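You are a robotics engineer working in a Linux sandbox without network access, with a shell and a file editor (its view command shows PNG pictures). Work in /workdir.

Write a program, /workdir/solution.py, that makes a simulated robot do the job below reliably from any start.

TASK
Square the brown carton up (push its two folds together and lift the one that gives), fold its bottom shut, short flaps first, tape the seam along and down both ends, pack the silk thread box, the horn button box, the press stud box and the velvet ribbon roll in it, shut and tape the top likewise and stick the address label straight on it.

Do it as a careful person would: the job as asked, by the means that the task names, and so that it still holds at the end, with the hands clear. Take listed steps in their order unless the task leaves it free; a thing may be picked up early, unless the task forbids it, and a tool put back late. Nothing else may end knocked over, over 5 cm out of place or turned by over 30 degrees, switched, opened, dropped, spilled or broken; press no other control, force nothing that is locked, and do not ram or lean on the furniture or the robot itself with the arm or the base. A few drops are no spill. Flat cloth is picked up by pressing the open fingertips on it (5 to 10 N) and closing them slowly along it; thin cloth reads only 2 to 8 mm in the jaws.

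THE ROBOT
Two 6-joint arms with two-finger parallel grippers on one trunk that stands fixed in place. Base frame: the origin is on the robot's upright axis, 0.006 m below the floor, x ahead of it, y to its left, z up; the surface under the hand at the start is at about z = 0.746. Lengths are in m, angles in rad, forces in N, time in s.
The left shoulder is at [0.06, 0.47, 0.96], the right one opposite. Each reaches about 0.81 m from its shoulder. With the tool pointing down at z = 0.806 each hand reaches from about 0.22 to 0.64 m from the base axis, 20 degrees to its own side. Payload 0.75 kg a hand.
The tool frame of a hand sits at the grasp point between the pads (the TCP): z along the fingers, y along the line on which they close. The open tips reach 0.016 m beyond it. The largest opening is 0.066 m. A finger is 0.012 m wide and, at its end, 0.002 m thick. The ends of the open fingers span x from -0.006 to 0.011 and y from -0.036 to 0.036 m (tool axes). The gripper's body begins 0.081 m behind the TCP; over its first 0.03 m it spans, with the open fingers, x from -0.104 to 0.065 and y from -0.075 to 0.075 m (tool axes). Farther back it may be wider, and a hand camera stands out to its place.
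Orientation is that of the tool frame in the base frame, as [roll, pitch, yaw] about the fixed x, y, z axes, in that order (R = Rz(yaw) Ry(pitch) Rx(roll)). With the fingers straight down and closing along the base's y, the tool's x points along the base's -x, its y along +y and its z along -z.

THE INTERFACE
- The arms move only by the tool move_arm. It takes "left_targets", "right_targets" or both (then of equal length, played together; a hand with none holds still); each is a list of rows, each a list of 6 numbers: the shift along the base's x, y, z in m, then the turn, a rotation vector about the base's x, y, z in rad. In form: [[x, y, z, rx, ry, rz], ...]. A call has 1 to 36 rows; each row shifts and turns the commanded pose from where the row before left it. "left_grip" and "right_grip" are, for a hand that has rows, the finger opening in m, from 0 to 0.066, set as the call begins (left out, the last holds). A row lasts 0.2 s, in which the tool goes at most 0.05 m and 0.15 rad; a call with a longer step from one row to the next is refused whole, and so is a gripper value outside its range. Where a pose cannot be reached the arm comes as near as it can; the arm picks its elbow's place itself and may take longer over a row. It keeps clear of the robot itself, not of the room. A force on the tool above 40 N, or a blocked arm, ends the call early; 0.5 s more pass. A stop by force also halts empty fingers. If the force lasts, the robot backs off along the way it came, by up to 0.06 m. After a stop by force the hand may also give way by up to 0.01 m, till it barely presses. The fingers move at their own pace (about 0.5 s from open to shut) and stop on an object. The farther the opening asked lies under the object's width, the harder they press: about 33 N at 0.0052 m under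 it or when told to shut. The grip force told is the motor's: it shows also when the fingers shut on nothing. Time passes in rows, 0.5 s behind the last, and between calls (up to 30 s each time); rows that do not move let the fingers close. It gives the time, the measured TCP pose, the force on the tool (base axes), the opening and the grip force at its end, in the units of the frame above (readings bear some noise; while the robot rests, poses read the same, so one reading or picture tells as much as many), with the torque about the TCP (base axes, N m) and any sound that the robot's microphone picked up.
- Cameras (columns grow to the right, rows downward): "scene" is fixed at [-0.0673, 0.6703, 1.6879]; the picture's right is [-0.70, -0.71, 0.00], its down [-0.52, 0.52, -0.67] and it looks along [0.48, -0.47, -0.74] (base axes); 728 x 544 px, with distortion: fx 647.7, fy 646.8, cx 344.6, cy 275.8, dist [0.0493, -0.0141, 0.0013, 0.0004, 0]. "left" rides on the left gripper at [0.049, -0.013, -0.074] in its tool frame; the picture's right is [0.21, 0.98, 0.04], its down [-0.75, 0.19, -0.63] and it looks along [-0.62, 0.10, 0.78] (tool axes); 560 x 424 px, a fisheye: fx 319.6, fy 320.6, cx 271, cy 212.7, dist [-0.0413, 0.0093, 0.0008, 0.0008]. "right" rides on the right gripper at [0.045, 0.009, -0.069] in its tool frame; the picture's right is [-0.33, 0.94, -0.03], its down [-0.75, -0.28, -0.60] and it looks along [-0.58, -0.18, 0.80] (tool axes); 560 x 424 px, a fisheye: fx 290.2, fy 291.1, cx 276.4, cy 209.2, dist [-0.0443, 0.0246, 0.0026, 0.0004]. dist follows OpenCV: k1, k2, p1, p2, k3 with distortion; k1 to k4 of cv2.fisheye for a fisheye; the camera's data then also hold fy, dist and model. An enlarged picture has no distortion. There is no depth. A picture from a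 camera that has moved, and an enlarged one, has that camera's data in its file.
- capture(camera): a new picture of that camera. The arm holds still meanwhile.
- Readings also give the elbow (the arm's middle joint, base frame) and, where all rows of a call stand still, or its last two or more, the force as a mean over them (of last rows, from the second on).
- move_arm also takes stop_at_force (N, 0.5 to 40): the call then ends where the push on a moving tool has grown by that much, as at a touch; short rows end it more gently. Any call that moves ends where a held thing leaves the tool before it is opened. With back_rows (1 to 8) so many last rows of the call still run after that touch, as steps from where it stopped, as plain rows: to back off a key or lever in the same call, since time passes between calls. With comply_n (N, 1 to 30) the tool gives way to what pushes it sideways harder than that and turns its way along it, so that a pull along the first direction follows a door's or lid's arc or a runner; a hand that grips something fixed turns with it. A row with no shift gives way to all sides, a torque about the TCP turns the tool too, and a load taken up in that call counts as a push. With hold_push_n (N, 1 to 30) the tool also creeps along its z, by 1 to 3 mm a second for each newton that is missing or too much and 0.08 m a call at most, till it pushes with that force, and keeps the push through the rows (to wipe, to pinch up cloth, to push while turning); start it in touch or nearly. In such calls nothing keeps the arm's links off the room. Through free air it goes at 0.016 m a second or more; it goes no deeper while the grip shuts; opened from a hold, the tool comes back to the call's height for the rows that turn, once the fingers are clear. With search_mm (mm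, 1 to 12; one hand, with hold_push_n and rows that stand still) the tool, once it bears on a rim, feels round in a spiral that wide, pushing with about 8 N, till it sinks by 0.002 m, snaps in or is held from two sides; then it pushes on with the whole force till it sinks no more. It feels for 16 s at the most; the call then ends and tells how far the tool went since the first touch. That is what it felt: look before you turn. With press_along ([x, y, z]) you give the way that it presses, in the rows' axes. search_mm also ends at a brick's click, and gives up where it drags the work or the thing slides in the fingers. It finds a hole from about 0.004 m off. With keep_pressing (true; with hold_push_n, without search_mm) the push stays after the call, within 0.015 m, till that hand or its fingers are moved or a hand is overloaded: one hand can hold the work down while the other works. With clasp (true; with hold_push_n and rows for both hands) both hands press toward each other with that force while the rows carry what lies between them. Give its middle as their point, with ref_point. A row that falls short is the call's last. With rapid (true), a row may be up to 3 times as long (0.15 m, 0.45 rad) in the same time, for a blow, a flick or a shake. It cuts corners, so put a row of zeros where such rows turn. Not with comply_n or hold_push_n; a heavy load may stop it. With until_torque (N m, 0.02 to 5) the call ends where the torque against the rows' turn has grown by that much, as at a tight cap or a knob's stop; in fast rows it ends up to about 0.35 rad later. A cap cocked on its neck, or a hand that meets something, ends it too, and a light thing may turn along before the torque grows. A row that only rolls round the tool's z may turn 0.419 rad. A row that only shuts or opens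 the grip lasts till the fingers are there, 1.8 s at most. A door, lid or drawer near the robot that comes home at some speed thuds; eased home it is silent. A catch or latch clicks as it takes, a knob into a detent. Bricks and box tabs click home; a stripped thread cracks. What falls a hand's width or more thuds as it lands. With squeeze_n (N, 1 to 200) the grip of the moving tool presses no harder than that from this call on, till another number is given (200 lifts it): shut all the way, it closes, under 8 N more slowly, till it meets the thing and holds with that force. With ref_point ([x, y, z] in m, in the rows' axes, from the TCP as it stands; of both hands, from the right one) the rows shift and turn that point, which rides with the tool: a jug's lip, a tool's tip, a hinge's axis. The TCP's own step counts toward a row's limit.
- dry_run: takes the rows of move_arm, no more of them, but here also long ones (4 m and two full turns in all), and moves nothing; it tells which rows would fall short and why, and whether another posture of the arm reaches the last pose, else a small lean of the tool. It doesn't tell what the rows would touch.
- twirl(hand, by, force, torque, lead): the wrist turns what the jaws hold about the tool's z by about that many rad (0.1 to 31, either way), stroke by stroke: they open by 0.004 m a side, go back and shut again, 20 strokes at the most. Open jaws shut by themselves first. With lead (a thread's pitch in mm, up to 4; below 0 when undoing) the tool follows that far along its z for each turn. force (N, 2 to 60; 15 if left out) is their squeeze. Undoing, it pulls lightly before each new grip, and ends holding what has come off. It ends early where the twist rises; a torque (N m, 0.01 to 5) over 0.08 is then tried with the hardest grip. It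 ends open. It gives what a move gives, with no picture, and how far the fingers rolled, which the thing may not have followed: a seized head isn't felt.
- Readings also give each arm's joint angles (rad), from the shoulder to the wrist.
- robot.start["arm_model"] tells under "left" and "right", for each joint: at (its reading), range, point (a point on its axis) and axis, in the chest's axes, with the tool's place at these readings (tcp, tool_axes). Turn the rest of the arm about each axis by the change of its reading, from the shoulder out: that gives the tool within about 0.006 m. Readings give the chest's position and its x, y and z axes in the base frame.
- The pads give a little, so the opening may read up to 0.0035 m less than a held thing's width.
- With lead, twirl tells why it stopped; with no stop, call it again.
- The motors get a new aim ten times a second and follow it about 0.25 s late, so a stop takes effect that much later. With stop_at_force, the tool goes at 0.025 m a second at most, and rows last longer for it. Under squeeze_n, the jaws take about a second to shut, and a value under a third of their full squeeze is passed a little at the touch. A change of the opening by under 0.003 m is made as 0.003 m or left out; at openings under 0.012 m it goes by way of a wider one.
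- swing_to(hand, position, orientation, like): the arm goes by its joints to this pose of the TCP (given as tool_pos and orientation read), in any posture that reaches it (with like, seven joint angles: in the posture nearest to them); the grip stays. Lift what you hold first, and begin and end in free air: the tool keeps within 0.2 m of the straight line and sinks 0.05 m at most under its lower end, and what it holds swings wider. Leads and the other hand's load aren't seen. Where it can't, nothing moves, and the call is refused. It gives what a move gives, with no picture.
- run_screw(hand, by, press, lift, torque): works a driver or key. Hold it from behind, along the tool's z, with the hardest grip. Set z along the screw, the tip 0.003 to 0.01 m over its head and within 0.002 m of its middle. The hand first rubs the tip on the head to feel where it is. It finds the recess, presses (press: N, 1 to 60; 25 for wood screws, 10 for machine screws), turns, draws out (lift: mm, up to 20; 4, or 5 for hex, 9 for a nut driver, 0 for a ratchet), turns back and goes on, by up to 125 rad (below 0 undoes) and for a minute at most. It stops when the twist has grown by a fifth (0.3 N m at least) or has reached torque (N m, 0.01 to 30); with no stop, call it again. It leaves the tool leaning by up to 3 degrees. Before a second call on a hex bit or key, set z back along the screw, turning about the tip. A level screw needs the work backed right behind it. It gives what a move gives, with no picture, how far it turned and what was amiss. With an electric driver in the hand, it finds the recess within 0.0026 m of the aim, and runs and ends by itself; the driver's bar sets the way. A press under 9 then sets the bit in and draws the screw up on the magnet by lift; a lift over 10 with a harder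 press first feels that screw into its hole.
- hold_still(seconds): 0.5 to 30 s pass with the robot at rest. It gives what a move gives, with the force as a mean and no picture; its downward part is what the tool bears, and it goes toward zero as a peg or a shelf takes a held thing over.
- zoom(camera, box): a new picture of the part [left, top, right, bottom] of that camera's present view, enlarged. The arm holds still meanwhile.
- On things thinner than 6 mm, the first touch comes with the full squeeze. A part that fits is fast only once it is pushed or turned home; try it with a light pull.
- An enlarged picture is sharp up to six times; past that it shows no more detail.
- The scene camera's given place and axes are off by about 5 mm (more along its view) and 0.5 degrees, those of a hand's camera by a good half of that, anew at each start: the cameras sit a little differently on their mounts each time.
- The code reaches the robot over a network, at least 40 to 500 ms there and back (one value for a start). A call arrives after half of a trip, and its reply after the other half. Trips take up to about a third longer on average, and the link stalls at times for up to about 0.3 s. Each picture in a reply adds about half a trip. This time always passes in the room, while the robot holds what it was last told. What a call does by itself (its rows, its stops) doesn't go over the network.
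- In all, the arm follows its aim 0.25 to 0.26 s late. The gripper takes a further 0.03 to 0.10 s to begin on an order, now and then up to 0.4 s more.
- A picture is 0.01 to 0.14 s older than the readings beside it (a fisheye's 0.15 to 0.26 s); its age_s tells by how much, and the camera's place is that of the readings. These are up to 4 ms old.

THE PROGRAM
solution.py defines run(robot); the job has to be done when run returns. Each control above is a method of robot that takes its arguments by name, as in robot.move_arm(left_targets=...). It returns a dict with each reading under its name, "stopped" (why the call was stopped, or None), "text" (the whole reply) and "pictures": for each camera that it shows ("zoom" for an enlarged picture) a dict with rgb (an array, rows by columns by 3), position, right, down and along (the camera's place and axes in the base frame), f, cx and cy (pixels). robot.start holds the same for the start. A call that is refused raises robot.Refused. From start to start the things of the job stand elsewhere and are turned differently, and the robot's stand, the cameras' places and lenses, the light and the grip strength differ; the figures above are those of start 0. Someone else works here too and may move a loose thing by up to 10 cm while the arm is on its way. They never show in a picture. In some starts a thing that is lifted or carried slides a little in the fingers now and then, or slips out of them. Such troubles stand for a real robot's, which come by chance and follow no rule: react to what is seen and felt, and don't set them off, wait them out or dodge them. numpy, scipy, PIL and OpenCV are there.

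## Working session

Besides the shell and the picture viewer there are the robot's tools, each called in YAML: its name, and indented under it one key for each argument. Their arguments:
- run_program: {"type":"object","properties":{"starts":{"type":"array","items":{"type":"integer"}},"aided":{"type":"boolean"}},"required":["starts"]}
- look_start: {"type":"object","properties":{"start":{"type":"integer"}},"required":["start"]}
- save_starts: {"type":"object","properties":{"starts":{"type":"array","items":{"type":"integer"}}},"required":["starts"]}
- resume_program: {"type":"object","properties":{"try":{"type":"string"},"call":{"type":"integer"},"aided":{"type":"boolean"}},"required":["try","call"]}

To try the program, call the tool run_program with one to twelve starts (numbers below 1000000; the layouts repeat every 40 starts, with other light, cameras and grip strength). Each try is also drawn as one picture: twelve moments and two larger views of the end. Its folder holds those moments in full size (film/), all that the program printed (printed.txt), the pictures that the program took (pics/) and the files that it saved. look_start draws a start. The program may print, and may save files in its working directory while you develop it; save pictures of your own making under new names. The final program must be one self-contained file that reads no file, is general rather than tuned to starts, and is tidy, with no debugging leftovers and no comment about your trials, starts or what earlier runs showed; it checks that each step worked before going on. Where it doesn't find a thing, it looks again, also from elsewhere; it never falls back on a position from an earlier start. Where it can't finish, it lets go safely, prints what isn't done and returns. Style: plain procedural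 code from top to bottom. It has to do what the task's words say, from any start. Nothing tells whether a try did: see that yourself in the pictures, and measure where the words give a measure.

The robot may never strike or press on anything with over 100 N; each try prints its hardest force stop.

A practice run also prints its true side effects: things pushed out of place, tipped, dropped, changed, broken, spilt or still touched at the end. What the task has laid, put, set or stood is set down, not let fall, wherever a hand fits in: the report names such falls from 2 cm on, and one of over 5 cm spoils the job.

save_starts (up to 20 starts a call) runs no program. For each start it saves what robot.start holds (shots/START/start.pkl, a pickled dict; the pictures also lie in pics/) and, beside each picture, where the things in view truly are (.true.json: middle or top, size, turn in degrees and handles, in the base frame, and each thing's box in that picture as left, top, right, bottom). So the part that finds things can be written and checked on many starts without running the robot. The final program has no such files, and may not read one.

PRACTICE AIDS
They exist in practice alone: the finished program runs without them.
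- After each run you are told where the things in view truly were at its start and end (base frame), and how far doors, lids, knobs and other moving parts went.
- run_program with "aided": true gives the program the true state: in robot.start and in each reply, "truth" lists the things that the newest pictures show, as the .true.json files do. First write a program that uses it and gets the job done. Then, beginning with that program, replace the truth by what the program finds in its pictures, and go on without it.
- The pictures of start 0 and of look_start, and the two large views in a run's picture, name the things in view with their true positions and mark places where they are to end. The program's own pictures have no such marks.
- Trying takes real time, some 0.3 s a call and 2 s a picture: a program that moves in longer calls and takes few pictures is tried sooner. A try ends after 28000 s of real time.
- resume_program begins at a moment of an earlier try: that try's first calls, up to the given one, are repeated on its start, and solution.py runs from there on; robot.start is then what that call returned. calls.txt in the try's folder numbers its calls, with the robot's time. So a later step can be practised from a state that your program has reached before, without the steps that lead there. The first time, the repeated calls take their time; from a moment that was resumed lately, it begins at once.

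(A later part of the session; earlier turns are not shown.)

```bash
cd /workdir; sed -n 1,430p src/5_job.py
```

```text
# ---------------------------------------------------------------- picking and putting

def see_carton():
    rest("right", "left")
    find_carton(*SIDES)


def nip(side):
    """Shut the jaws on a flap."""
    if grip(side, 0.0, squeeze_n=200) < 0.0008:
        raise Trouble("a flap was missed")


def grasps(name):
    """Poses in which to take one of the goods, the upright ones first."""
    c, k, half = S["room"][name][0]
    turns = range(0, 360, 30) if "roll" in name else (0, 180)
    leans = sorted(product(range(-40, 41, 10), range(-24, 25, 8)), key=lambda v: abs(v[0]) + 2 * abs(v[1]))
    for (pitch, bank), turn in product(leans, turns):
        m = k @ spin(Z, turn) @ spin(X, bank) @ spin(Y, 180 + pitch)
        yield c + Z * (half[2] - 0.007) + m[:, 2] * (0.007 + half[1] * math.sin(abs(bank) * DEG) / 2), m


def in_jaws(name, at):
    """The block of one of the goods once the jaws have squared it to themselves."""
    c, k, half = S["room"][name][0]
    across = at[1][:, 1]
    along = unit(np.cross(across, Z))
    return c, np.column_stack([along, across, np.cross(along, across)]), half


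def from_above(p, m):
    return [(p - m[:, 2] * 0.03 + Z * 0.04, m), (p - m[:, 2] * 0.03, m), (p, m)]


def grasp_margin(side, name, at):
    return margin(side, from_above(*at), 0.066, touch=("board", name))


def lowered(side, spot, m):
    """The pose, with these tool axes, in which what the hand holds comes down on a spot."""
    c, k, half = S["held"][side][0]
    return spot + Z * (np.abs((m @ k)[2]) @ half) - m @ c, m


def pick(side, name):
    """Take one of the goods, looking at it again from just above."""
    for _ in range(4):
        at = choose(f"take the {name}", grasps(name), lambda at: grasp_margin(side, name, at), 0.008)
        travel(side, from_above(*at), 0.066)
        before = S["room"][name][0]
        find_good(name, side)
        c, k, half = S["room"][name][0]
        if np.linalg.norm(c - before[0]) > 0.015:
            continue
        at = min(grasps(name), key=lambda new: np.abs(new[1] - at[1]).sum())
        go(side, *from_above(*at)[1])
        settle(side)
        go(side, *at, step=0.008)
        if abs(grip(side, 0.0, squeeze_n=12) - 2 * half[1]) < 0.008:
            hold(side, name, [in_jaws(name, at)], at)
            del S["room"][name]
            shift(side, Z * 0.05, step=0.012)
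            return
        grip(side, 0.066)
        go(side, *from_above(*at)[0])
    raise Trouble(f"the {name} can't be gripped")


def let_go(side, name):
    """Open the jaws a little, and note where what they held now stands."""
    c, k, half = moved(S["held"][side], *pose(side))[0]
    foot = c - Z * (np.abs(k[2]) @ half)
    grip(side, min(0.066, width(side) + 0.012))
    hold(side)
    S["room"][name] = [(foot + Z * half[2], spin(Z, heading_of(k[:, 0])), half)]


def set_down(side, name, spots, suits):
    """Put what a hand holds on the first of these spots where it suits what comes next."""
    o, _ = S["board"]
    held = S["held"][side][0]
    leans = sorted(product(range(-20, 21, 10), repeat=2), key=np.linalg.norm)[:21]

    def options():
        for spot, turn in product(spots, range(0, 180, 30)):
            S["room"][name] = [(spot + Z * held[2][2], spin(Z, turn), held[2])]
            fits = apart(S["room"][name], blocks_but(name, "board")) > 0.02 and suits()
            del S["room"][name]
            for (pitch, bank), back in product(leans if fits else [], (0, 180)):
                yield lowered(side, spot, spin(Z, turn + back) @ spin(X, bank) @ spin(Y, pitch) @ held[1].T)

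    p, m = choose(f"set the {name} down", options(), lambda at: grasp_margin(side, name, at), 0.008)
    travel(side, [(p + Z * 0.05, m), (p, m)])
    go(side, p - Z * 0.002, step=0.01)
    let_go(side, name)
    move(**{side: from_above(p, m)[1::-1]}, step=0.015)


def board_spots(cost):
    """Places all over the board's top, the cheapest first."""
    o, b = S["board"]
    return sorted((o + b @ [x, y, 0] for x, y in product(np.arange(-0.145, 0.15, 0.02), np.arange(-0.385, 0.4, 0.02))), key=cost)


def move_aside(name, suits):
    """Put one of the goods where it is not in the way."""
    was = S["room"][name][0][0]
    side = max(SIDES, key=lambda s: max(min(grasp_margin(s, name, at), 0.008) for at in grasps(name)))
    pick(side, name)
    set_down(side, name, board_spots(lambda p: np.linalg.norm(p - was) + 0.8 * np.linalg.norm(p - SHOULDER[side])), suits)


# ---------------------------------------------------------------- squaring up

def fold_shifts(angle, front):
    """How far the left and the right fold have moved once the carton is opened to an angle
    and its lower long wall is raised to another."""
    end, front = (angle - front) * DEG, front * DEG
    return (np.array([0, 0, 0.21 * math.sin(front)]),
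            np.array([0, 0.36 - 0.21 * math.cos(front) - 0.15 * math.cos(end), 0.15 * math.sin(end) - 0.0055]))


def left_fold_way(option):
    """The left hand's poses: over its fold, beside it, on the board, pushing, lifted, and leaning away."""
    o, k = S["flat"]
    x, tilt, turn, roll = option
    return [(o + k @ [x, y, z], k @ tool(lean, -90 + turn, roll)) for y, z, lean in (
        (0.04, 0.09, tilt), (0.016, 0.02, tilt), (0.016, 0, tilt), (-0.008, 0, tilt), (-0.004, 0.2, tilt),
        (0.03, 0.05, 44))]


def left_fold_margin(option, skip=()):
    return margin("left", left_fold_way(option), touch=("board", "walls"), skip=skip)


def left_fold_options():
    return [(x, tilt, turn, roll) for xs in ((-0.025, 0, -0.04, 0.025), (-0.075, -0.1))
            for tilt, turn, x, roll in product((23, 30, 38), (0, 15, -15, 30), xs, (180, 0))]


def make_room():
    """Move goods that are in the way of the left hand at its fold, or of the standing carton."""
    def in_way(option):
        return [name for name in GOODS if left_fold_margin(option, set(GOODS) - {name}) < 0.006]

    def off_work_place(name):
        return apart(S["room"][name], [tube_block(*S["place"])]) > 0.03

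    possible = [option for option in left_fold_options() if left_fold_margin(option, GOODS) > 0.008]
    if not possible:
        raise Trouble("the carton's left fold is out of reach")
    option = min(possible, key=lambda option: len(in_way(option)))
    for name in GOODS:
        if name in in_way(option) or not off_work_place(name):
            move_aside(name, lambda: off_work_place(name) and left_fold_margin(option, set(S["room"]) - {name}) > 0.008
                       and apart(S["room"][name], arm_blocks("left", posture("left", *left_fold_way(option)[2]), 0)) > 0.015)


def square_up():
    """Push the two folds together, lift the right one and crease the walls beyond square."""
    o, k = S["flat"]
    y = k[:, 1]
    option = choose("reach the left fold", left_fold_options(), left_fold_margin, 0.01)
    _, _, (left, left_axes), *_, away = left_fold_way(option)
    right = o + k @ [max(option[0], -0.04), -0.378, 0]

    def right_way(m):
        return [(right + Z * 0.09, m), (right, m)] + [(right + y * 0.016 + k @ fold_shifts(*a)[1], m) for a in ((60, 10), (137, 68))]

    right_axes = choose("reach the right fold", (k @ tool(tilt, 90 + turn, roll) for tilt, turn, roll in
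                                                 product((25, 20, 30), (0, -15, 15, -30), (180, 0))),
                        lambda m: margin("right", right_way(m), touch=("board", "walls")), 0.01)
    travel("left", left_fold_way(option), 0.0)
    travel("right", right_way(right_axes), 0.0)
    find_flat()
    if np.linalg.norm(S["flat"][0] - o) > 0.008 or np.linalg.norm(aim("right")[0] - right) > 0.1:
        raise Trouble("the flat carton has been moved")
    move([(left + Z * 0.02, left_axes)], [(right + Z * 0.02, right_axes)])
    move([(left - Z * 0.008, left_axes)], [(right - Z * 0.008, right_axes)], step=0.006)
    left[2], right[2] = pose("left")[0][2] - 0.003, pose("right")[0][2] + 0.002
    move([(left, left_axes)], [(right, right_axes)])
    line = unit((left - right) * [1, 1, 0])
    lean = rotvec(away[1] @ left_axes.T)

    def level(side, p, m, force):
        return np.r_[pushing(side, p, m, force)[0][:2], p[2]], m

    def push(*stages, step=0.006):
        """Go through stages of opening angle, angle of the lower wall, force and lean of the left hand."""
        fine = [stage for a, b in zip(stages, stages[1:]) for stage in np.linspace(a, b, 7)[1:]]
        move([level("left", left - y * 0.012 + k @ fold_shifts(a, front)[0], rot(lean * part) @ left_axes, -line * force)
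              for a, front, force, part in fine],
             [level("right", right + y * 0.012 + k @ fold_shifts(a, front)[1], right_axes, line * force)
              for a, front, force, _ in fine], step=step)

    push((2, 0, 0, 0), (2, 0, 16, 0), step=0.004)
    push((2, 0, 17, 0), (12, 0, 13, 0), (30, 0, 8, 0), (66, 14, 4, 0))
    push((66, 14, 4, 0), (100, 36, 4, 0), (137, 68, 4, 0), step=0.012)
    wait(10)
    push((137, 68, 4, 0), (118, 42, 3, 0.7), (104, 14, 2, 1), step=0.012)
    go("left", *away, step=0.005)
    shift("right", -y * 0.04, step=0.005)
    move([(away[0] + Z * 0.06 + y * 0.02, away[1])], [(aim("right")[0] + Z * 0.05 - y * 0.03, right_axes)])
    S["room"]["walls"] = [tube_block(o + k @ [0, -HALF[1], HALF[0] + CARD / 2], k @ spin(Y, -90))]


def work_place():
    """Where the carton is to stand: on the board, clear of gun and feeder, and handy for both arms."""
    o, b = S["board"]
    for spot in board_spots(lambda p: np.linalg.norm((p[:2] - [0.395, -0.18]) * [1.2, 1])):
        c = spot + Z * (HINGE[0] + FLAP)
        k = spin(Z, heading_of(c - SHOULDER["right"]) - 7)
        if (np.all((np.abs((c - o) @ b) + np.abs(b.T @ k) @ tube_block(c, k)[2])[:2] < [0.22, 0.43])
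                and apart([tube_block(c, k)], S["room"]["gun"] + S["room"]["feeder"] + S["room"]["label"]) > 0.085):
            return c, k
    raise Trouble("there is no place for the carton")


def stand_up(c, k, shear):
    """Take the lying carton by its upper bottom flap and stand it on its top flaps at the work place.
    A short drag over the board at the end pulls it square."""
    S["room"]["walls"] = [tube_block(c, k)]
    goal, goal_axes = S["place"]
    turn, drag = rotvec(goal_axes @ k.T), goal_axes[:, 1] * 0.03

    def carried(at, part):
        m = rot(turn * part) @ k
        middle = c + (goal - drag - c) * part
        middle[2] = S["board"][0][2] + np.abs(m[2]) @ tube_block(c, k)[2] + 0.03
        in_line = frame(at[1][:, 2] * [1, 1, 0], at[1][:, 0])
        return middle + m @ k.T @ (at[0] - c), m @ k.T @ in_line

    def way(at):
        p, m = at
        return [(p - m[:, 2] * 0.045, m), at] + [carried(at, part) for part in np.linspace(0, 1, 10)]

    def pinches():
        for pitch, yaw, sign in product((9, 18), (0, 15, 30, -15), (1, -1)):
            z = k @ spin(X, yaw) @ spin(Y, pitch) @ -Z
            yield c + k @ [HALF[0] * math.cos(shear * DEG), 0, HINGE[0] + FLAP - 0.02], frame(z, sign * np.cross(z, Z))

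    at = choose("stand the carton up", pinches(), lambda at: margin("right", way(at), 0.04, skip=("walls",)))
    poses = way(at)
    travel("right", poses, 0.04)
    settle("right")
    go("right", *at, step=0.01)
    nip("right")
    hold("right", "carton")
    move(right=poses[2:], step=0.012)
    settle("right")
    hold("right")
    shift("right", -Z * 0.04, step=0.006)
    shift("right", drag, step=0.005)
    grip("right", 0.03)
    shift("right", Z * 0.045)
    note_carton(goal, goal_axes, [0] * 4)


# ---------------------------------------------------------------- flaps

def sweep(i, goal):
    return np.linspace(S["flaps"][i] + (-22 if goal > 0 else 30), goal, 9)


def push_way(i, option, goal, reach):
    """The poses in which a fingertip comes down beside a flap and pushes it in to an angle."""
    c, k = S["carton"]
    offset, m = option
    points = []
    for angle in sweep(i, goal):
        hinge, axes = flap_frame(c, k, i, angle)
        points.append(hinge + axes @ [math.copysign(0.005, goal), 0, np.interp(abs(angle), [20, 80], [0.06, reach])] + offset)
    return [(p, m) for p in (np.r_[points[0][:2], c[2] + LID + FLAP + 0.025], *points)]


def push_margin(side, i, option, goal, reach, **options):
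    flap = [[flap_block(*S["carton"], i, sorted((a, goal, S["flaps"][i]))[1])] for a in (S["flaps"][i], *sweep(i, goal))]
    return margin(side, push_way(i, option, goal, reach), near=flap, skip=FLAPS[i:i + 1], **options)


def slanting(headings, offset=(0, 0)):
    k = S["carton"][1]
    return [(k[:, :2] @ offset, k @ tool(tilt, heading, roll)) for tilt, heading, roll in
            product((35, 45, 25, 55, 65, 15, 75), headings, (0, 180, 90, -90))]


def upright():
    k = S["carton"][1]
    return [(k[:, 0] * across, k @ spin(Y, pitch) @ spin(X, bank) @ frame(-Z, sign * X)) for bank, pitch, across, sign in
            product((0, 10, -10, 20), (10, -10, 20, -20, 0), (-0.03, -0.015, -0.045, 0, 0.02, 0.035), (1, -1))]


def way_back(way):
    return way[-2:3:-2] + way[:1]


def push_flap(side, i, options, goal, reach):
    """Push a flap to an angle while the other hand holds the carton, and stay there. Gives the way back."""
    option = choose(f"push the {FLAPS[i]}", options, lambda option: push_margin(
        side, i, option, goal, reach, touch=() if i % 2 else CARTON, beside=resting(other(side))))
    way = push_way(i, option, goal, reach)
    travel(side, way, 0.0)
    move(**{side: way[1:]}, step=0.012)
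    return way_back(way)


def push_pair(left, right, goal):
    """Push two opposite flaps at once, so that the carton stays where it is; each hand has a flap and options."""
    index, options = (dict(zip(SIDES, v)) for v in zip(left, right))

    def way(side, option):
        return push_way(index[side], option, goal, 0.045)

    plan = choose_pair("bend the flaps", options, way,
                       lambda side, option: push_margin(side, index[side], option, goal, 0.045, touch=CARTON if goal > 0 else ()))
    ways = {side: way(side, plan[side]) for side in SIDES}
    for side in SIDES[::-1]:
        travel(side, ways[side], 0.0)
    move(**{side: ways[side][1:2] for side in SIDES})
    move(**{side: ways[side][2:] for side in SIDES})
    wait(6)
    move(**{side: way_back(ways[side]) for side in SIDES})
    note_flaps({i: 0.53 * goal for i in index.values()})


def bend_short_flaps(goal):
    push_pair((1, slanting((-90, -110, -70, -130, -50))), (3, slanting((90, 70, 110, 50))), goal)


def pinch_way(i, option, goal):
    """The poses in which a hand comes to a flap's edge, takes it by its faces and turns it to an angle."""
    along, pitch, sign = option
    poses = []
    for angle in np.linspace(S["flaps"][i], goal, 9):
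        hinge, axes = flap_frame(*S["carton"], i, angle)
        z = axes @ spin(X, -pitch) @ -Z
        poses.append((hinge + axes @ [0, along, FLAP - 0.024], frame(z, sign * np.cross(z, axes[:, 0]))))
    return [drawn_back(*poses[0]), *poses]


def drawn_back(p, m):
    return p - m[:, 2] * 0.06, m


def pinch(ways):
    """Take flaps by their faces, at the start of these ways."""
    for side in sorted(ways, reverse=True):
        travel(side, ways[side], 0.036)
    settle(*ways)
    move(**{side: way[1:2] for side, way in ways.items()}, step=0.012)
    for side in ways:
        nip(side)


def release(ways):
    """Let go of flaps at the end of these ways."""
    move(**{side: way[-1:] for side, way in ways.items()}, turn=0.07)
    for side in ways:
        grip(side, 0.02)
    move(**{side: [drawn_back(*way[-1])] for side, way in ways.items()}, step=0.015)


def brace():
    """Crease the left flap inward on its own. It then keeps the open tube from shearing flat under a push."""
    options = product((60, 56, 52, 48, 44), product((0, 0.02, -0.02, 0.035, -0.035), (0, 10, -10, 20, -20), (1, -1)))
    goal, option = choose("crease the left flap", options, lambda both: margin(
        "right", pinch_way(1, both[1], both[0]), 0.02, skip=FLAPS[1:2]), 0.004)
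    way = pinch_way(1, option, goal)
    pinch({"right": way})
    move(right=way[2:], turn=0.07)
    wait(10)
    release({"right": pinch_way(1, option, 0.55 * goal)})
    note_flaps({1: 0.5 * goal})


def hold_seam():
    """Bring the far flap down beside the near one, and pin both with the open left hand."""
    c, k = S["carton"]
    hold_down(([(c + k @ [x, y, LID + z], k @ tool(tilt, -90 + turn, roll)) for x, z in ((0.032, 0.08), (0.028, 0.045), (0.008, 0.025), (0, -0.006))]
               for y, turn, tilt, roll in product((0.08, 0.09), (0, 12, -12, 24, -24), (35, 45, 55, 25), (0, 180))),
              0.066, resting("right"))


def fold_shut():
    """Fold the short flaps in, then the long ones over them, and leave the left hand pressing on the seam.
    A long flap jams on short ones that stand up, so one of those is creased far in and the other held down
    till the first long flap lies over both."""
    option = choose("fold the far flap", product((0.083,), (70, 60, 80, 50), (1, -1)),
                    lambda option: margin("left", pinch_way(0, option, 60), 0.02, skip=FLAPS[:2], touch=("walls",)), 0.01)
    pinch({"left": pinch_way(0, option, 60)})
    if min(S["flaps"][1::2]) < 80 or S["flaps"][0] < 25:
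        back = push_flap("right", 1, upright(), 145, 0.038)
        wait(10)
        move(right=back)
        note_flaps({1: 82})
        back = push_flap("right", 3, slanting((90, 70, 110, 50), (-0.02, 0)), 105, 0.05)
        move(left=pinch_way(0, option, 60)[2:], turn=0.07)
        wait(5)
        move(left=pinch_way(0, option, 34)[-1:], turn=0.07)
        move(right=back)
    move(left=pinch_way(0, option, 34)[-1:], turn=0.07)
    note_flaps({0: 33, 1: 86, 3: 86})
    back = push_flap("right", 2, slanting((70, 45, 90, 20), (0, 0.045)), 105, 0.045)
    note_carton(S["carton"][0] + (pose("left")[0] - aim("left")[0]) * [1, 1, 0], S["carton"][1], [33, 90, 90, 90])
    release({"left": pinch_way(0, option, 34)})
    hold_seam()
    move(right=back[-1:])
    note_flaps({0: 90})


# ---------------------------------------------------------------- taping

def hold_down(ways, opening, beside):
    """Pin the carton with the left hand, by the first of these ways that is clear of the blocks beside."""
    way = choose("hold the carton down", ways, lambda way: margin("left", way, opening, touch=CARTON, beside=beside))
    travel("left", way, opening)
    settle("left")
    move(left=way[1:], step=0.008)
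    pin("left", 20)


def gun_way(turn, aside=0.0):
    """The poses in which the right hand comes down on the gun's handle. They keep the wrist from going straight."""
    g, k = S["gun"]
    return [(g + k @ (HANDLE - Y * aside) + Z * up, k @ spin(Z, turn) @ spin(X, turn / 2 + bank) @ GUN_GRASP)
            for up, bank in ((0.11, 8), (0.08, 8), (0.05, 6), (0.025, 3), (0, 0))]
```

```bash
cd /workdir; sed -n 431,845p src/5_job.py
```

```text
def gun_turn(aside=0.0):
    return choose("reach the tape gun", (0, 3, 6, 9, 12), lambda turn: postures("right", gun_way(turn, aside))[0], 0.008, -0.005)


def raising_way(lift):
    """The poses in which the gun is tipped up on its nose, lifted and swung round. Held level, it would swivel in the jaws."""
    g, k = S["gun"]
    p, m = gun_way(gun_turn())[-1]
    nose = g + k @ (ROLLER * [1, 1, 0] + X * ROLLER_RADIUS)
    handy = SHOULDER["right"] + unit((p - SHOULDER["right"]) * [1, 1, 0]) * 0.37
    way = []
    for part in np.linspace(0, 1, 7)[1:]:
        tip = spin(k[:, 1], 45 * part)
        way.append((np.r_[(p + (handy - p) * part)[:2], (nose + tip @ (p - nose))[2] + 0.01], spin(Z, 24 * part) @ tip @ m))
    p, m = way[-1]
    return way + [(p + Z * lift, spin(Z, turn) @ m) for turn in np.linspace(0, 130, 7)]


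def take_gun():
    travel("right", gun_way(gun_turn()), 0.05)
    find_gun()
    way = gun_way(gun_turn())
    move(right=way[1:3])
    settle("right")
    move(right=way[3:], step=0.008)
    if not 0.017 < grip("right", 0.0, squeeze_n=200) < 0.027:
        raise Trouble("the tape gun's handle was missed")
    note_gun(*gun_in_jaws(np.zeros(6)))
    move(right=choose("raise the tape gun", map(raising_way, (0.05, 0.1, 0.15, 0.2)),
                      lambda way: margin("right", way[6:], 0.022, beside=resting("left"))), step=0.012)


def put_gun_back(aside):
    """Lay the gun down this far to the right of its first place."""
    by = aside - S["aside"]
    way = gun_way(gun_turn(by), by)
    travel("right", way)
    move(right=way[1:4])
    settle("right")
    move(right=way[4:], step=0.006)
    grip("right", 0.05)
    hold("right")
    g, k = S["gun"]
    S.update(gun=(g - k[:, 1] * by, k), aside=aside)
    S["room"]["gun"] = gun_blocks(*S["gun"])
    move(right=way[3::-1])


def roller_at(along, up, lean):
    """The hand's pose for the roller's middle at a place over the seam (mm), the handle trailing by lean."""
    c, k = S["carton"]
    offset, gun = S["roller"]
    m = k @ spin(X, lean) @ np.column_stack([-Z, -Y, -X]) @ gun.T
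    return c + k @ [0, along / 1000, LID + up / 1000] - m @ offset, m


def taping_way(lean):
    stops = [(-160, -30, 0), (-95, -35, 0), (-95, -8, 0), (-125, 30, 0), *((y, 1, 0) for y in range(-100, -20, 10)), (60, 1, -20),
             (130, 26, lean + 10), (138, 15, lean), (95, -50, lean), (100, -50, -25), (145, -50, -25), (145, 50, -25)]
    return [roller_at(*stop) for stop in stops]


def roll_on(*stops, step=0.006):
    """Lead the roller through stops; tells what was heard."""
    move(right=[roller_at(*stop) for stop in stops], step=step, turn=0.06)
    return str(S["reply"].get("heard") or "")


def roll_wall(end, first, last, lean):
    """Press the roller on an end wall till the tape is heard to take, and roll it on to another height.
    The gun gives way backward and downward, so the aim lies inside the wall and higher. Gives where it ends."""
    def pressed(depth, up):
        return end - math.copysign(1, end) * depth, up + depth * (0.1 - 0.0055 * lean), lean

    roll_on(pressed(-14, first), step=0.01)
    settle("right")
    for depth in range(8, 45, 4):
        if "rip" in roll_on(pressed(depth, first)):
            along = pressed(depth + (9 if last > first else 4), 0)[0]
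            roll_on(pressed(depth + 4, first), (along, (3 * first + last) / 4, lean), (along, last, lean))
            return along
    raise Trouble("the tape doesn't take")


def tape():
    """Lay one strip up the right end, along the seam and down the left end, while the left hand holds the carton."""
    c, k = S["carton"]
    top = c + Z * LID
    end = (HALF[1] + CARD / 2 + ROLLER_RADIUS) * 1000
    travel("right", taping_way(-45))
    find_roller()
    lean = choose("tape the seam", (-62, -58, -55, -52, -48), lambda lean: margin("right", taping_way(lean)[-6:], 0.022, skip=CARTON), 0.008, -0.005)
    swept = [b for stop in ((-30, 12, 0), (20, 12, -10), (60, 12, -20), (110, 12, -30), (end, -40, lean))
             for q in postures("right", [roller_at(*stop)])[1] for b in arm_blocks("right", q, 0.022)]
    roll_wall(-end, -36, -8, 0)
    roll_on((-end - 4, -4, 0), (-end - 4, 28, 0), (-100, 28, 0), step=0.01)
    roll_on((-100, 1, 0), (-30, 1, 0))
    unpin("left")
    hold_down(([(top + k @ [sign * 0.058, y, z], k @ tool(tilt, -90 - sign * turn, roll)) for z in (0.03, -0.006)]
               for y, sign, tilt, turn, roll in
               product((0.045, 0.07, 0.085), (1, -1), (40, 50, 60, 70), (45, 35, 60, 25), (180, 0, 90, -90, 135, -135))), 0.0, swept)
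    roll_on((20, 1, -10), (60, 1, -20))
    roll_on((112, 2, -30))
    roll_on((end + 10, 26, lean + 10), (end + 18, 15, lean), step=0.01)
    along = roll_wall(end, -14, -54, lean)
    for lean in (-35, -25, -18):
        if "snap" in roll_on((along + 7, -54, lean)):
            break
    roll_on((end + 25, -54, lean), (end + 25, 50, lean), (0, 70, -10), (-end, 70, 0), step=0.02)
    unpin("left")


# ---------------------------------------------------------------- turning over and packing

def turning_way(option):
    """The right hand's poses to pinch the lower near flap, to roll the carton over and to let it down."""
    yaw, tilt = option
    c, k = S["carton"]
    floor = S["board"][0][2]
    middle, _, half = closed_block(c, k)
    spot = np.array([-HALF[0], 0.022 - HALF[1], -0.102])
    p, m = c + k @ spot, k @ tool(tilt, 90, 0)
    pinching = [(p - k[:, 1] * 0.05 + Z * 0.03, m), (p - k[:, 1] * 0.045, m), (p, m)]
    lowering = []
    for part in np.linspace(1, 0, 7):
        level = spin(Z, yaw * part) @ S["place"][1]
        edge = np.r_[S["place"][0][:2], floor - 0.005] + level[:, 1] * HALF[1]
        lowering.append((edge + level @ spin(X, (tilt - 90) * part) @ (spot * [-1, 1, -1] + [0, -HALF[1], LID]),
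                         level @ tool(45 + 45 * part, 90, 180)))
    goal = lowering[0][0] - lowering[0][1] @ m.T @ (p - middle)
    rolling = []
    for part in np.linspace(0, 1, 13):
        heading = np.interp(part, [0, 1], [heading_of(m[:, 2]), heading_of(lowering[0][1][:, 2])])
        turned = tool(min(90, tilt + 60 * part), heading, 180 * part)
        centre = middle + (goal - middle) * part
        centre[2] = floor + np.abs((turned @ m.T @ k)[2]) @ half + 0.04
        rolling.append((centre + turned @ m.T @ (p - middle), turned))
    return pinching, rolling, lowering


def lifted_off(p, m):
    return p + Z * 0.06, tool(30, heading_of(m[:, 2]), 180)


def turning_margin(option):
    pinching, rolling, lowering = turning_way(option)
    bare = margin("right", [*pinching, *rolling, *lowering, lifted_off(*lowering[-1])], 0.02, skip=CARTON)
    hold("right", "carton", [closed_block(*S["carton"])], pinching[-1])
    laden = margin("right", rolling, skip=CARTON)
    hold("right")
    return min(bare, laden)


def turn_over():
    """Pinch the right end of the lower near flap while the left hand holds the carton, roll the carton over
    onto its left edge, and let it swivel down in the pinch."""
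    c, k = S["carton"]
    option = choose("turn the carton over", product((-15, -30, 0, -45), (55, 50, 45)), turning_margin, 0.008)
    pinching, rolling, lowering = turning_way(option)
    travel("right", pinching + rolling + lowering, 0.036)
    hold_down(([(c + k @ [-0.055, y, LID + z], m) for z in (0.03, -0.006)] for y, (_, m) in
               product((0.03, 0.06, 0.08), slanting((-90, -110, -70, -130)))), 0.0, resting("right"))
    go("right", *pinching[1])
    settle("right")
    go("right", *pushing("right", *pinching[2], k[:, 1] * 5), step=0.008)
    nip("right")
    go("right", *pinching[2])
    unpin("left")
    rest("left")
    hold("right", "carton")
    move(right=rolling + lowering[:1], step=0.015)
    hold("right")
    move(right=lowering, step=0.008)
    grip("right", 0.02)
    go("right", *lifted_off(*lowering[-1]), step=0.015)
    note_carton(np.r_[S["place"][0][:2], S["board"][0][2] + LID], S["place"][1], [0, 0, 0, 10])


def open_up():
    """Crease all four flaps outward, so that a hand will fit inside."""
    see_carton()
    if max(S["flaps"][1::2]) > -15:
        bend_short_flaps(-55)
        see_carton()
    push_pair((0, slanting((-90, -110, -70, -130), (0, 0.06))), (2, slanting((70, 45, 90, 20), (0, 0.04))), -65)
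    see_carton()
    if max(S["flaps"]) > -10:
        raise Trouble("the top flaps don't stay open")


def fetch(name):
    """Get one of the goods into the right hand; the left one brings it over if it lies too far."""
    def handy():
        return max(grasp_margin("right", name, at) for at in list(grasps(name))[:10 * (6 if "roll" in name else 1)]) > 0.008

    if not handy():
        pick("left", name)
        spots = board_spots(lambda p: max(np.linalg.norm(p - SHOULDER["left"]) - 0.03, np.linalg.norm(p - SHOULDER["right"])))
        set_down("left", name, spots[:250], handy)
        rest("left")
    pick("right", name)


def pack(name, across, along):
    """Set one of the goods down in a quarter of the carton, the hand leaning toward the middle."""
    rest("right")
    find_carton("right")
    fetch(name)
    c, k = S["carton"]

    def way(option):
        y, m = option
        p, m = lowered("right", c + k @ [across * 0.035, along * y, 2 * CARD - LID], m)
        return [(p - k[:, 1] * along * back + Z * up, m) for back, up in ((0.015, 0.19), (0.015, 0.09), (0.005, 0.05), (0, 0.015), (0, 0))]

    options = [(y, k @ spin(Y, -across * bank) @ spin(X, along * pitch) @ spin(Z, turn) @ S["held"]["right"][0][1].T)
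               for y, pitch, bank, turn in product((0.044, 0.04), (10, 5, 15, 0, 20), (15, 12, 18, 21), (90, -90))]
    poses = way(choose(f"pack the {name}", options,
                       lambda option: margin("right", way(option), width("right") + 0.008, touch=("board",)), 0.01, -0.004))
    travel("right", poses)
    move(right=poses[1:3], step=0.02)
    settle("right")
    move(right=poses[3:], step=0.008)
    let_go("right", name)
    del S["room"][name]
    move(right=poses[3::-1], step=0.015)


# ---------------------------------------------------------------- the label

def stick_label():
    """Peel the label off its feeder with the left hand, lay it along the seam and press it on with the right."""
    see_carton()
    note_flaps(dict.fromkeys(range(4), 90))
    watch("left", S["label"][0], 0.3)
    find_label()
    edge, b = S["label"][0] - S["label"][1][:, 0] * 0.057, S["label"][1]
    c, k = S["carton"]
    top = c + Z * LID

    def taking(option):
        tilt, turn, roll = option
        m = b @ spin(Y, tilt) @ tool(90, turn, roll)
        p = edge + b[:, 0] * 0.014
        return [(p - m[:, 2] * 0.04 + Z * 0.05, m), (p - m[:, 2] * 0.035, m), (p, m), (p + Z * 0.04 - b[:, 0] * 0.012, m), (p + Z * 0.11, m)]

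    def laying(option):
        tilt, turn, roll = option
        m = k @ spin(Z, -90) @ spin(Y, tilt) @ tool(90, turn, roll)
        return [(top + k @ [0, y, z], m) for y, z in ((0.055, 0.11), (0.055, 0.06), (0.055, 0.016), (0.1, 0.022), (0.13, 0.07))]

    options = [((take, turn, roll), (lay, turn, roll)) for turn, take, lay, roll in product((0, -15, 15, -30), (20, 28, 36), (35, 42, 50, 28), (90, -90))]
    take, lay = choose("stick the label on", options, lambda both: min(
        margin("left", taking(both[0]), 0.024, touch=("label", "feeder")),
        margin("left", laying(both[1]), 0.012, touch=CARTON)))
    poses = taking(take)
    travel("left", poses, 0.024)
    go("left", *poses[1])
    settle("left")
    go("left", *poses[2], step=0.006)
    grip("left", 0.0, squeeze_n=200)
    move(left=poses[3:], step=0.005)
    del S["room"]["label"]
    p, m = aim("left")
    hold("left", "label", [block(p, b @ spin(Y, take[0] + 15), (0, -38, -10), (105, 38, 10))])
    poses = laying(lay)
    travel("left", poses)
    settle("left")
    move(left=poses[1:3], step=0.006)
    hold("left")

    def dab(y, m):
        return [(top + k @ [0, y, z], m) for z in (0.04, -0.01, 0.04)]

    m = choose("press the label on", (k @ tool(*v) for v in product((20, 30, 10), (90, 60, 120, 30), (0, 180, 90, -90))),
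               lambda m: margin("right", dab(-0.01, m)[:2], touch=CARTON, beside=resting("left")))
    travel("right", dab(-0.01, m), 0.0)
    go("right", top + k @ [0, -0.01, 0], step=0.008)
    pin("right", 8)
    grip("left", 0.012)
    move(left=poses[3:], step=0.005)
    rest("left")
    unpin("right")
    for y in (0.015, 0.04, 0.06, -0.035):
        move(right=dab(y, m), step=0.01)
    see_carton()


# ---------------------------------------------------------------- the steps
# Each step begins with a look, so that it can be tried again, and ends with a check.

def prepare():
    for side in SIDES:
        take_up(side)
    survey()
    S["place"] = work_place()


def erect():
    find_flat()
    make_room()
    square_up()
    rest("left", "right")
    if abs(find_lying()[2]) > 35:
        raise Trouble("the carton has sprung back")


def stand():
    rest("left", "right")
    stand_up(*find_lying())


def stiffen():
    see_carton()
    brace()


def seal(aside):
    """Fold the upper flaps shut and tape them."""
    see_carton()
    if min(S["flaps"][::2]) > 68:
        note_flaps(dict.fromkeys(range(4), 90))
        hold_seam()
    else:
        if min(S["flaps"][1::2]) < 45:
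            bend_short_flaps(105)
            see_carton()
            if min(S["flaps"][1::2]) < 35:
                raise Trouble("the short flaps don't stay in")
        fold_shut()
    rest("right")
    find_carton("right")
    if pose("left")[0][2] > S["carton"][0][2] + LID + 0.012 or min(S["flaps"][::2]) < 68:
        raise Trouble("the flaps don't lie flat")
    note_flaps(dict.fromkeys(range(4), 90))
    take_gun()
    tape()
    put_gun_back(aside)
    see_carton()
    found = np.nan
    for turn in (0, 60, 80):
        watch("right", S["carton"][0], 0.38, turn)
        found = np.fmax(found, seen_tape(look(*SIDES, at=S["carton"][0])))
        if not np.isnan(found).any():
            break
    if np.nanmin(found) < 0.1:
        raise Trouble("the tape has a gap")


def upend():
    see_carton()
    note_flaps(dict.fromkeys(range(4), 90))
    turn_over()


STEPS = [("finding the things", prepare), ("squaring the carton up", erect), ("standing it up", stand), ("creasing the first flap", stiffen),
         ("shutting and taping the bottom", seal, 0.04), ("turning the carton over", upend), ("opening the top", open_up),
         *((f"packing the {name}", pack, name, *place) for name, place in zip(GOODS, ((1, 1), (-1, 1), (-1, -1), (1, -1)))),
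         ("shutting and taping the top", seal, 0.0), ("sticking the label on", stick_label)]


def draw_back(side):
    """Take a hand a little away from whatever it is near."""
    p, m = aim(side)
    ways = [[(p + by * part, m) for part in (0.3, 0.6, 1)] for by in (
        Z * up - m[:, 2] * back for up, back in ((0, 0), (0.03, 0.06), (0.07, 0.03), (0.1, 0), (0, 0.08), (0.18, 0)))]
    move(**{side: choose("draw back", ways, lambda way: margin(side, way[-1:], width(side)), least=-0.9)}, step=0.012)


def free_hand(side):
    """Put down what a hand holds, and take it clear."""
    load = S["load"][side]
    if load in ("gun", *GOODS) and width(side) > 0.012:
        draw_back(side)
        if load == "gun":
            return put_gun_back(0.0)
        return set_down(side, load, board_spots(lambda p: np.linalg.norm(p - aim(side)[0])), lambda: True)
    if load == "carton":
        shift(side, -Z * 0.04, step=0.006)
    hold(side)
    grip(side, min(0.066, width(side) + 0.016))
    draw_back(side)
    take_up(side)


def succeeds(step, *args):
    try:
        step(*args)
        return True
    except (Trouble, S["robot"].Refused) as trouble:
        print("Trouble:", trouble)
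        return False


def attempt(step, *args):
    """Try a step a few times; after each failure the hands let go."""
    for _ in range(4):
        if succeeds(step, *args):
            return True
        for side in SIDES[::-1]:
            succeeds(free_hand, side) or succeeds(free_hand, side)
    return False


def run(robot):
    S.clear()
    S.update(robot=robot, reply=robot.start, room={}, load=dict.fromkeys(SIDES), held={side: [] for side in SIDES}, aside=0.0)
    note_errors(np.zeros(42))
    for side in SIDES:
        reset_aim(side)
    for i, (_, *step) in enumerate(STEPS):
        if not attempt(*step):
            print("Not done:", ", ".join(what for what, *_ in STEPS[i:]))
            return
```

```bash
cd /workdir; for f in e.sh s.sh w.sh d.sh c.sh b.sh g.sh; do echo "== $f"; cat $f; done; echo; cat dev/h.py; echo ====; cat dev/dry.py; echo ====; cat dev/lays.py; echo ===; cat vt.py
```

```text
== e.sh
cd /workdir; python3 -c "
import sys; sys.path.insert(0,'/workdir')
from r import *
exec(sys.stdin.read())"
== s.sh
# sh s.sh RUN FIRST LAST  (resume at a stage)   |  ST=n sh s.sh - survey LAST
cd /workdir; echo "def main(robot):
    for n in ('long flaps','short flaps'): S.get('room',{}).pop(n,0)
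    staged('$2','${3:-end}')" > dev/t.py
if [ "$1" = - ]; then sh b.sh; else r=$(basename $(ls -d runs/$1* | head -1)); n=$(grep "STAGE $2 at" runs/$r/printed.txt | awk '{print $4}'); echo "resume $r $n"; sh b.sh $r $n; fi
== w.sh
cd /workdir; W=1 V=1 python3 dev/dry.py $1 | grep -E 'WHY|TIGHT|Trouble|Error|STAGE|File' | grep -vE ' in (run|main|staged|job|choose)' | sed -E 's/ +/ /g' | tail -${2:-12} | cut -c1-260
== d.sh
cd /workdir; for s in $*; do echo "$s: $(V=1 python3 dev/dry.py $s | grep -E 'TIGHT|Trouble|Error|STAGE|END|MISSING' | awk '/STAGE/{st=$2;next}{printf "[%s] %s; ",st,$0}' | sed -E 's/ +/ /g; s/TIGHT //g; s/ \(0s\)//g')"; done
== c.sh
# coverage: sh c.sh starts...   (only failures and very tight places)
cd /workdir; cp solution.py /tmp/sol_c.py; echo $* | tr ' ' '\n' | xargs -P 2 -I{} sh -c 'echo "{}: $(SOL=/tmp/sol_c.py V=1 OMP_NUM_THREADS=1 nice python3 dev/dry.py {} | grep -E "TIGHT.*: -([3-9]|[0-9][0-9])|Trouble|Error|STAGE|LAYOUT" | awk "/STAGE/{st=\$2;next}{printf \"[%s] %s; \",st,\$0}" | sed -E "s/ +/ /g; s/TIGHT |Trouble: |there is no room to |\[\] LAYOUT //g; s/ \([0-9]+s\)//g")"' | sort -n
== b.sh
cd /workdir; (echo "RESUME='$1 $2'.split(); DRY=False"; cat src/*.py dev/h.py dev/aid.py dev/t.py) > solution.py; python3 dev/dry.py $ST
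== g.sh
# sh g.sh RUN_startN  [from to]   events only, or all calls in a range
cd /workdir; f=runs/$(echo $1 | sed 's/_/_start/')/printed.txt
if [ -n "$2" ]; then grep -v '^ *$' $f | awk -v a=$2 -v b=$3 '$1~/^[0-9]+$/{n=$1} n>=a&&n<=b'; else grep -v '^ *$' $f | grep -vE 'TIGHT.*: [0-9]' | grep -E '^[^0-9]|stopped|REACH|thud|snap|force|left the' | sed -E 's/\|.*//' | grep -E "${G:-.}"; fi | sed -E 's/ [BFLR][BT]=(89|90)//g; s/ +/ /g; s/\[ /[/g; s/W90 //; s/ t90//; s/ g0.0//g; s/ [01]d//g' | cut -c1-${C:-170}


from scipy.optimize import least_squares
import pickle, os, time, traceback, warnings
warnings.simplefilter('ignore')
np.set_printoptions(precision=4,suppress=True,linewidth=200)
D=DEG
DOWN=np.diag([-1.,1,-1])
VERB=[1]
class Wrap:
    def __init__(s,r,n): s.r=r; s.n=n; s.Refused=r.Refused; s.start=r.start; s.f=open('state.pkl','wb'); s.last=None; s.mid=False
    def dump(s):
        if s.last and VERB[0]:
            r=S['reply']; k,kw=s.last; o=''
            for h in SIDES:
                if h+'_targets' in kw or kw.get('hand')==h:
                    a,b=pose(h); p,m=aim(h)
                    o+=f"{h[0].upper()}{(a*1000).round().astype(int)} e{((a-p)*1000).round().astype(int)} {np.degrees(np.linalg.norm(rotvec(b@m.T))):.0f}d F{np.round(r[h+'_contact_force']).astype(int)} g{r[h+'_grip_width']*1000:.1f} "
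            if o and not s.mid: print(s.n,' '.join(o.split()),r['stopped'] or '','REACH' if 'out of reach' in r['text'] else '',*[f'{k}: {v}' for k,v in r.items() if not k.startswith(('left_','right_','chest')) and 'allow' not in k and 'stop' not in k and k not in('stopped','text','time','arm_model','truth','pictures')],tline())
        s.last=None
        d={k:v for k,v in S.items() if k not in('robot','shots','fresh')}
        if 'scene' in d: d['scene']={k:v for k,v in d['scene'].items() if k not in('rgb','shade','slopes','free','robot')}
        d['reply']=d['reply']; d['reply']={k:v for k,v in d['reply'].items() if k not in('pictures','truth')}
        pickle.dump((s.n,d),s.f); s.f.flush()
    def __getattr__(s,k):
        def f(**kw):
            s.dump(); s.n+=1; r=getattr(s.r,k)(**kw); s.last=(k,kw); s.mid=len(kw.get('left_targets',kw.get('right_targets',[])))==36 and not r['stopped']; truth(r); return r
        return f
def truth(r):
    S.setdefault('fresh',{}).update({t['name']:t for t in r.get('truth',[])})
    S.setdefault('T',{}).update({t['name']:t for t in r.get('truth',[])})
    for t in r.get('truth',[]):
        if t['name'].endswith('wall'): S['wall']=180-t['now'] if 'back' in t['name'] else t['now']
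def tline():
    o=f"| W{S.get('wall',0):.0f} "; T=S['T']
    for n in sorted(T):
        t=T[n]
        if 'now' in t:
            if abs(t['now'])>2.5 and 'wall' not in n: o+=''.join(w[0] for w in n.split()[2:4]).upper()+f"={t['now']:.0f} "
        elif n in('brown carton','red tape gun')[:S.get('tn',1)]: o+=f"{n.split()[-1][0]}{[round(1000*v) for v in t.get('centre',t.get('top'))]} y{t.get('yaw'):.0f} t{t.get('tilt')} ".replace(', ',',')
    if o==S.get('tline'): return ''
    S['tline']=o
    return o
def say(*a):
    S['robot'].dump(); print('  ',*a,tline())
def load_state():
    f=open(f'/workdir/runs/{RESUME[0]}/state.pkl','rb'); o=None
    try:
        while True:
            i,d=pickle.load(f)
            if i==int(RESUME[1]) and (o is None or d.get('staged')==i and o.get('stagename')!=d.get('stagename')): o=d
    except EOFError: return o
def run(robot):
    n=0; S.update(reply=robot.start,room={},load=dict.fromkeys(SIDES),held={s:[] for s in SIDES},aside=0.0)
    for s in SIDES: S[s]={}; reset_aim(s)
    if RESUME:
        n=int(RESUME[1]); f=open(f'/workdir/runs/{RESUME[0]}/state.pkl','rb')
        d=load_state()
        if 'r' in d:
            for s in SIDES: p,m=d.pop(s); reset_aim(s,(p+m@TIP,m))
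            d.pop('r')
        S.update(d); S['reply']=robot.start
        if 'errors' in S: note_errors(S['errors']); S['scene']['free']=np.zeros((544,728)); S['place']=S.get('place') or work_place()
    else: S['cam']={k:v for k,v in robot.start['pictures']['scene'].items() if k!='rgb'}
    S['robot']=Wrap(robot,n); truth(robot.start)
    try: main(S['robot'])
    except Exception: S['robot'].dump(); print("\n".join(l for l in traceback.format_exc().split("\n") if l.startswith("  File") or not l.startswith(" "))[-500:])
    finally: S['robot'].dump(); print('END',S['robot'].n,round(S['reply']['time'])); print(' '*3000)
def peek(p,half=0.2):
    c=S['scene']; uv=project(c,p); h=half*c['f']/np.dot(np.array(p)-c['position'],c['along'])
    w=h*4/3; u=np.clip(uv[0],w,728-w); v=np.clip(uv[1],h,544-h)
    return S['robot'].zoom(camera='scene',box=[int(max(0,u-w)),int(max(0,v-h)),int(min(728,u+w)),int(min(544,v+h))])
def cap(c='scene'): return S['robot'].capture(camera=c)
def variant(starts):
    b=np.array(S['T']['black project board']['centre'][:2])
    P={0:(.469,-.283),1:(.419,-.157),2:(.42,-.164),3:(.522,-.234),4:(.483,-.283),5:(.483,-.093),6:(.469,-.148),7:(.45,-.178),8:(.485,-.198),9:(.441,-.153),10:(.464,-.194),11:(.482,-.305),12:(.403,-.207),13:(.39,-.405),14:(.479,-.331),15:(.482,-.172),16:(.479,-.136),17:(.504,-.105),18:(.456,-.226),19:(.458,-.123)}
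    return int(np.argmin([np.linalg.norm(b-P[s]) for s in starts]))
def wall(): return S['wall']
def ang(n): return S['T'][f'brown carton {n} flap']['now']
def tboard():
    b=S['T']['black project board']; return np.array(b['centre'])+Z*0.006,rot(Z*(b['yaw']+90)*D)
def tcarton():
    """middle of the walls; axes: x front->back wall, y right->left wall, z toward the bottom flaps"""
    c={k:np.array(S['T'][('brown carton '+k).strip()]['centre']) for k in('','back wall','left wall','right wall')}
    y=unit(c['left wall']-c['right wall']); x=c['back wall']-c['']; x=unit(x-y*(x@y))
    return sum(c.values())/4,np.column_stack([x,y,np.cross(x,y)])
def flat():
    t=S['T']['brown carton left wall']; i=S['T']['brown carton inside']; C=rot(Z*(i['yaw']+90)*D)
    o=np.array(t['centre'])+C@[0,0.075,0]; o[2]=S['T']['black project board']['foot_top_z'][1]
    return o,C
def sync():
    for s in SIDES: take_up(s)
def cstate():
    c,K=tcarton(); say('carton',(c*1000).round(),'x',K[:,0].round(2),'z',K[:,2].round(2))
def qs(side,p,m): print(side,posture(side,p,m))
def gunframe():
    o,B=tboard(); return o+B@[0.007,-0.321,0],B@rot(Z*10*D)
def lean(tilt, heading=90):
    """The direction that is tilt degrees from straight down, toward a heading."""
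    t, h = tilt * DEG, heading * DEG
    return np.array([np.sin(t) * np.cos(h), np.sin(t) * np.sin(h), -np.cos(t)])


def lab():
    t=S['T']['address label']; say('label',t['centre'],t['yaw'],t['tilt'],t['foot_top_z'])
====
import sys,os,io,contextlib,json,glob
os.chdir('/tmp'); G={}; exec(compile(open(os.environ.get('SOL','/workdir/solution.py')).read(),'/workdir/solution.py','exec'),G); globals().update(G)
class Fake:
    class Refused(Exception): pass
    def __init__(s,start):
        if RESUME:
            f=open(f'/workdir/runs/{RESUME[0]}/state.pkl','rb')
            while True:
                i,d=pickle.load(f)
                if i==int(RESUME[1]): break
            s.start=d.get('reply',d.get('r'))
        else:
            n=start; start%=20; s.start=pickle.load(open(f'/workdir/shots/{start}/start.pkl','rb')); s.start['truth']=sum([(lambda t:t if isinstance(t,list) else t['things'])(json.load(open(f))) for f in glob.glob(f'/workdir/shots/{start}/pics/*.true.json')],[])
            if n>=100:
                g=G['RNG']=np.random.default_rng(n); b=[dict(t) for t in s.start['truth'] if 'board' in t['name']][0]; yaw=g.uniform(-15,15); R=spin(Z,yaw-90-b['yaw'])
                o=np.array([g.uniform(.405,.515)+.001*yaw,-.205+.004*yaw+g.uniform(-.12,.1),g.uniform(.736,.755)]); print('LAYOUT',I(o*1000),round(yaw))
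                for t in s.start['truth']:
                    if 'centre' in t: t['centre']=list(o+R@(np.array(t['centre'])-b['centre']))
                    if 'yaw' in t: t['yaw']+=yaw-90-b['yaw']
                    if 'foot_top_z' in t: t['foot_top_z']=[z+o[2]-b['centre'][2] for z in t['foot_top_z']]
        s.r=dict(s.start,stopped=None,text=''); s.cmd={}
    def put(s,h,p,m,near):
        s.cmd[h]=p,m; s.r[h+'_tool_pos']=p; s.r[h+'_orientation']=Rotation.from_matrix(m).as_euler('xyz')
        lo,hi=G['LOW'],G['HIGH']; G['LOW'],G['HIGH']=lo-1,hi+1; b0=BASE[h]; BASE[h]=SHOULDER[h],np.eye(3); q=posture(h,p+m@TIP,m,np.sign(near[4])); BASE[h]=b0; G['LOW'],G['HIGH']=lo,hi
        if q is not None: s.r[h+'_joint angles']=np.insert(q*MIRROR[h],2,0)
    def move_arm(s,**k):
        s.r=dict(s.r)
        for h in SIDES:
            if h+'_targets' in k:
                p,m=s.cmd.get(h,(S[h]['sent'][0]-S[h]['sent'][1]@TIP,S[h]['sent'][1]))
                for r in k[h+'_targets']: p=p+r[:3]; m=rot(r[3:])@m
                s.put(h,p,m,sys._getframe(2).f_locals['arms'][h]['q']); n=len(k[h+'_targets'])
                if h+'_grip' in k:
                    w=0.003; tip=p+m@TIP
                    if 'gun' in S and np.linalg.norm(tip-gun_way(0)[-1][0])<0.01: w=0.0216
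                    for g in GOODS:
                        if g in S.get('room',{}) and distance(tip[None],S['room'][g])<0: w=2*S['room'][g][0][2][1]
                    s.r[h+'_grip_width']=max(w,k[h+'_grip'])
        s.r['time']+=0.2*n+0.8; f=sys._getframe(5); s.r['heard']='rip' if f.f_code.co_name=='roll_wall' and f.f_locals.get('depth',0)>=24 else ''
        return s.r
    def swing_to(s,hand,position,orientation,like):
        s.r=dict(s.r); s.put(hand,np.array(position),Rotation.from_euler('xyz',orientation).as_matrix(),np.delete(like,2)*MIRROR[hand]); return s.r
    def __getattr__(s,k): return lambda **kw:s.r
o=io.StringIO(); G['DRY']=True; G['lead']=lambda *a:np.zeros(6)
with contextlib.redirect_stdout(o): run(Fake(int(sys.argv[1]) if len(sys.argv)>1 else 7))
t=o.getvalue().strip().split('\n'); print('\n'.join(l[:200] for l in (t if os.environ.get('V') else [l for l in t[-12:] if 'File' not in l or ' in ' in l and not any(w in l for w in (' run',' main',' staged',' job',' choose'))] if any('Trouble' in l or 'Error' in l for l in t) else t[-1:]) if '^^' not in l))
====
def layout(n):
    """true layout n<20, or a made-up one"""
    import json,glob
    T={}
    for f in glob.glob(f'/workdir/shots/{n%20}/pics/*.true.json'):
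        t=json.load(open(f)); T.update({x['name']:x for x in (t if isinstance(t,list) else t['things'])})
    b=T['black project board']; o,B=np.array(b['centre'])+Z*0.006,spin(Z,b['yaw']+90)
    return T,o,B
===
import pickle,glob,sys,json,time,os
for _f in sorted(glob.glob('/workdir/src/*.py')): exec(compile(open(_f).read(),_f,'exec'))
np.set_printoptions(precision=2,suppress=True,linewidth=200)
def rdir(run): return glob.glob(f'/workdir/runs/{run}' + ('' if 'start' in run else '*'))[0]
def states(run):
    f=open(rdir(run)+'/state.pkl','rb'); o={}
    while True:
        try: i,d=pickle.load(f); o[i]=d
        except EOFError: return o
def loadpic(f):
    c=json.load(open(f[:-4]+'.json')); c={k:(np.array(v) if isinstance(v,list) else v) for k,v in c.items()}
    c['rgb']=cv2.imread(f)[:,:,::-1].copy(); return c
def draw(views,scale=1,col=(0,255,0),ims=None):
    out=[]
    for i,(c,e,b) in enumerate(views):
        im=ims[i] if ims else cv2.resize((255*(c['rgb']/255.)**0.7).astype(np.uint8),None,fx=scale,fy=scale)
        s=in_view(c,e[:,0],b)
        for u in (project(c,e[s,0])+0.5)*scale-0.5: cv2.circle(im,tuple(np.rint(u*16).astype(int).tolist()),14,col,-1,cv2.LINE_AA,4)
        out.append(im)
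    return out
def tile(ims,cols=3,w=None):
    w=w or ims[0].shape[1]; ims=[cv2.resize(i,(w,round(i.shape[0]*w/i.shape[1])),interpolation=cv2.INTER_AREA) for i in ims]; h=max(i.shape[0] for i in ims)
    o=np.zeros((h*-(-len(ims)//cols),w*cols,3),np.uint8)
    for j,i in enumerate(ims): o[j//cols*h:j//cols*h+i.shape[0],j%cols*w:(j%cols+1)*w]=i
    cv2.imwrite('/workdir/pics/m.png',o[:,:,::-1])
def shot(s):
    r=pickle.load(open(f'/workdir/shots/{s}/start.pkl','rb')); T={}
    for f in glob.glob(f'/workdir/shots/{s}/pics/*.true.json'):
        t=json.load(open(f)); T.update({x['name']:x for x in (t if isinstance(t,list) else t['things'])})
    S.update(reply=r,T=T,held={h:[] for h in SIDES}); note_errors(np.zeros(42))
    return [prepared(n,p) for n,p in r['pictures'].items()]
def tb():
    b=S['T']['black project board']; return np.r_[np.array(b['centre'])+Z*0.006,(b['yaw']+90)*DEG]
def tour(run):
    st=states(run); pics=[l.split() for l in open(rdir(run)+'/printed.txt') if l.startswith('PIC')]
    files=[f for f in sorted(glob.glob(rdir(run)+'/pics/*.png')) if '000_' not in f and 'scene' not in f][-len(pics):]
    def get(j):
        d=st[int(pics[j][1])]; S.update(reply=d['reply'],T=d['T']); return prepared(pics[j][2],loadpic(files[j]))
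    return get
def ortho(c,o,m,xr,yr,z,res=0.5):
    y,x=np.mgrid[yr[1]:yr[0]:-res,xr[0]:xr[1]:res]; im=sample((255*(c['rgb']/255.)**.7).astype(np.uint8),project(c,o+np.stack([x,y,x*0+z],-1)@m.T/1000))
    for gx in range(-(-xr[0]//20)*20,xr[1],20):
        u=int((gx-xr[0])/res); cv2.putText(im,str(gx),(u-10,10),0,0.35,(255,255,0),1)
        for gy in range(-(-yr[0]//20)*20,yr[1],20):
            v=int((yr[1]-gy)/res); cv2.drawMarker(im,(u,v),(0,255,255),cv2.MARKER_CROSS,4); cv2.putText(im,str(gy),(1,v+3),0,0.35,(255,255,0),1)
    return im
def cams(run,call,*files):
    st=states(run); S.update(st[call]); note_errors(S['errors'])
    return [prepared(f.split('_')[1].replace('zoom','scene'),loadpic(f'{rdir(run)}/pics/{f}.png')) for f in files]
```

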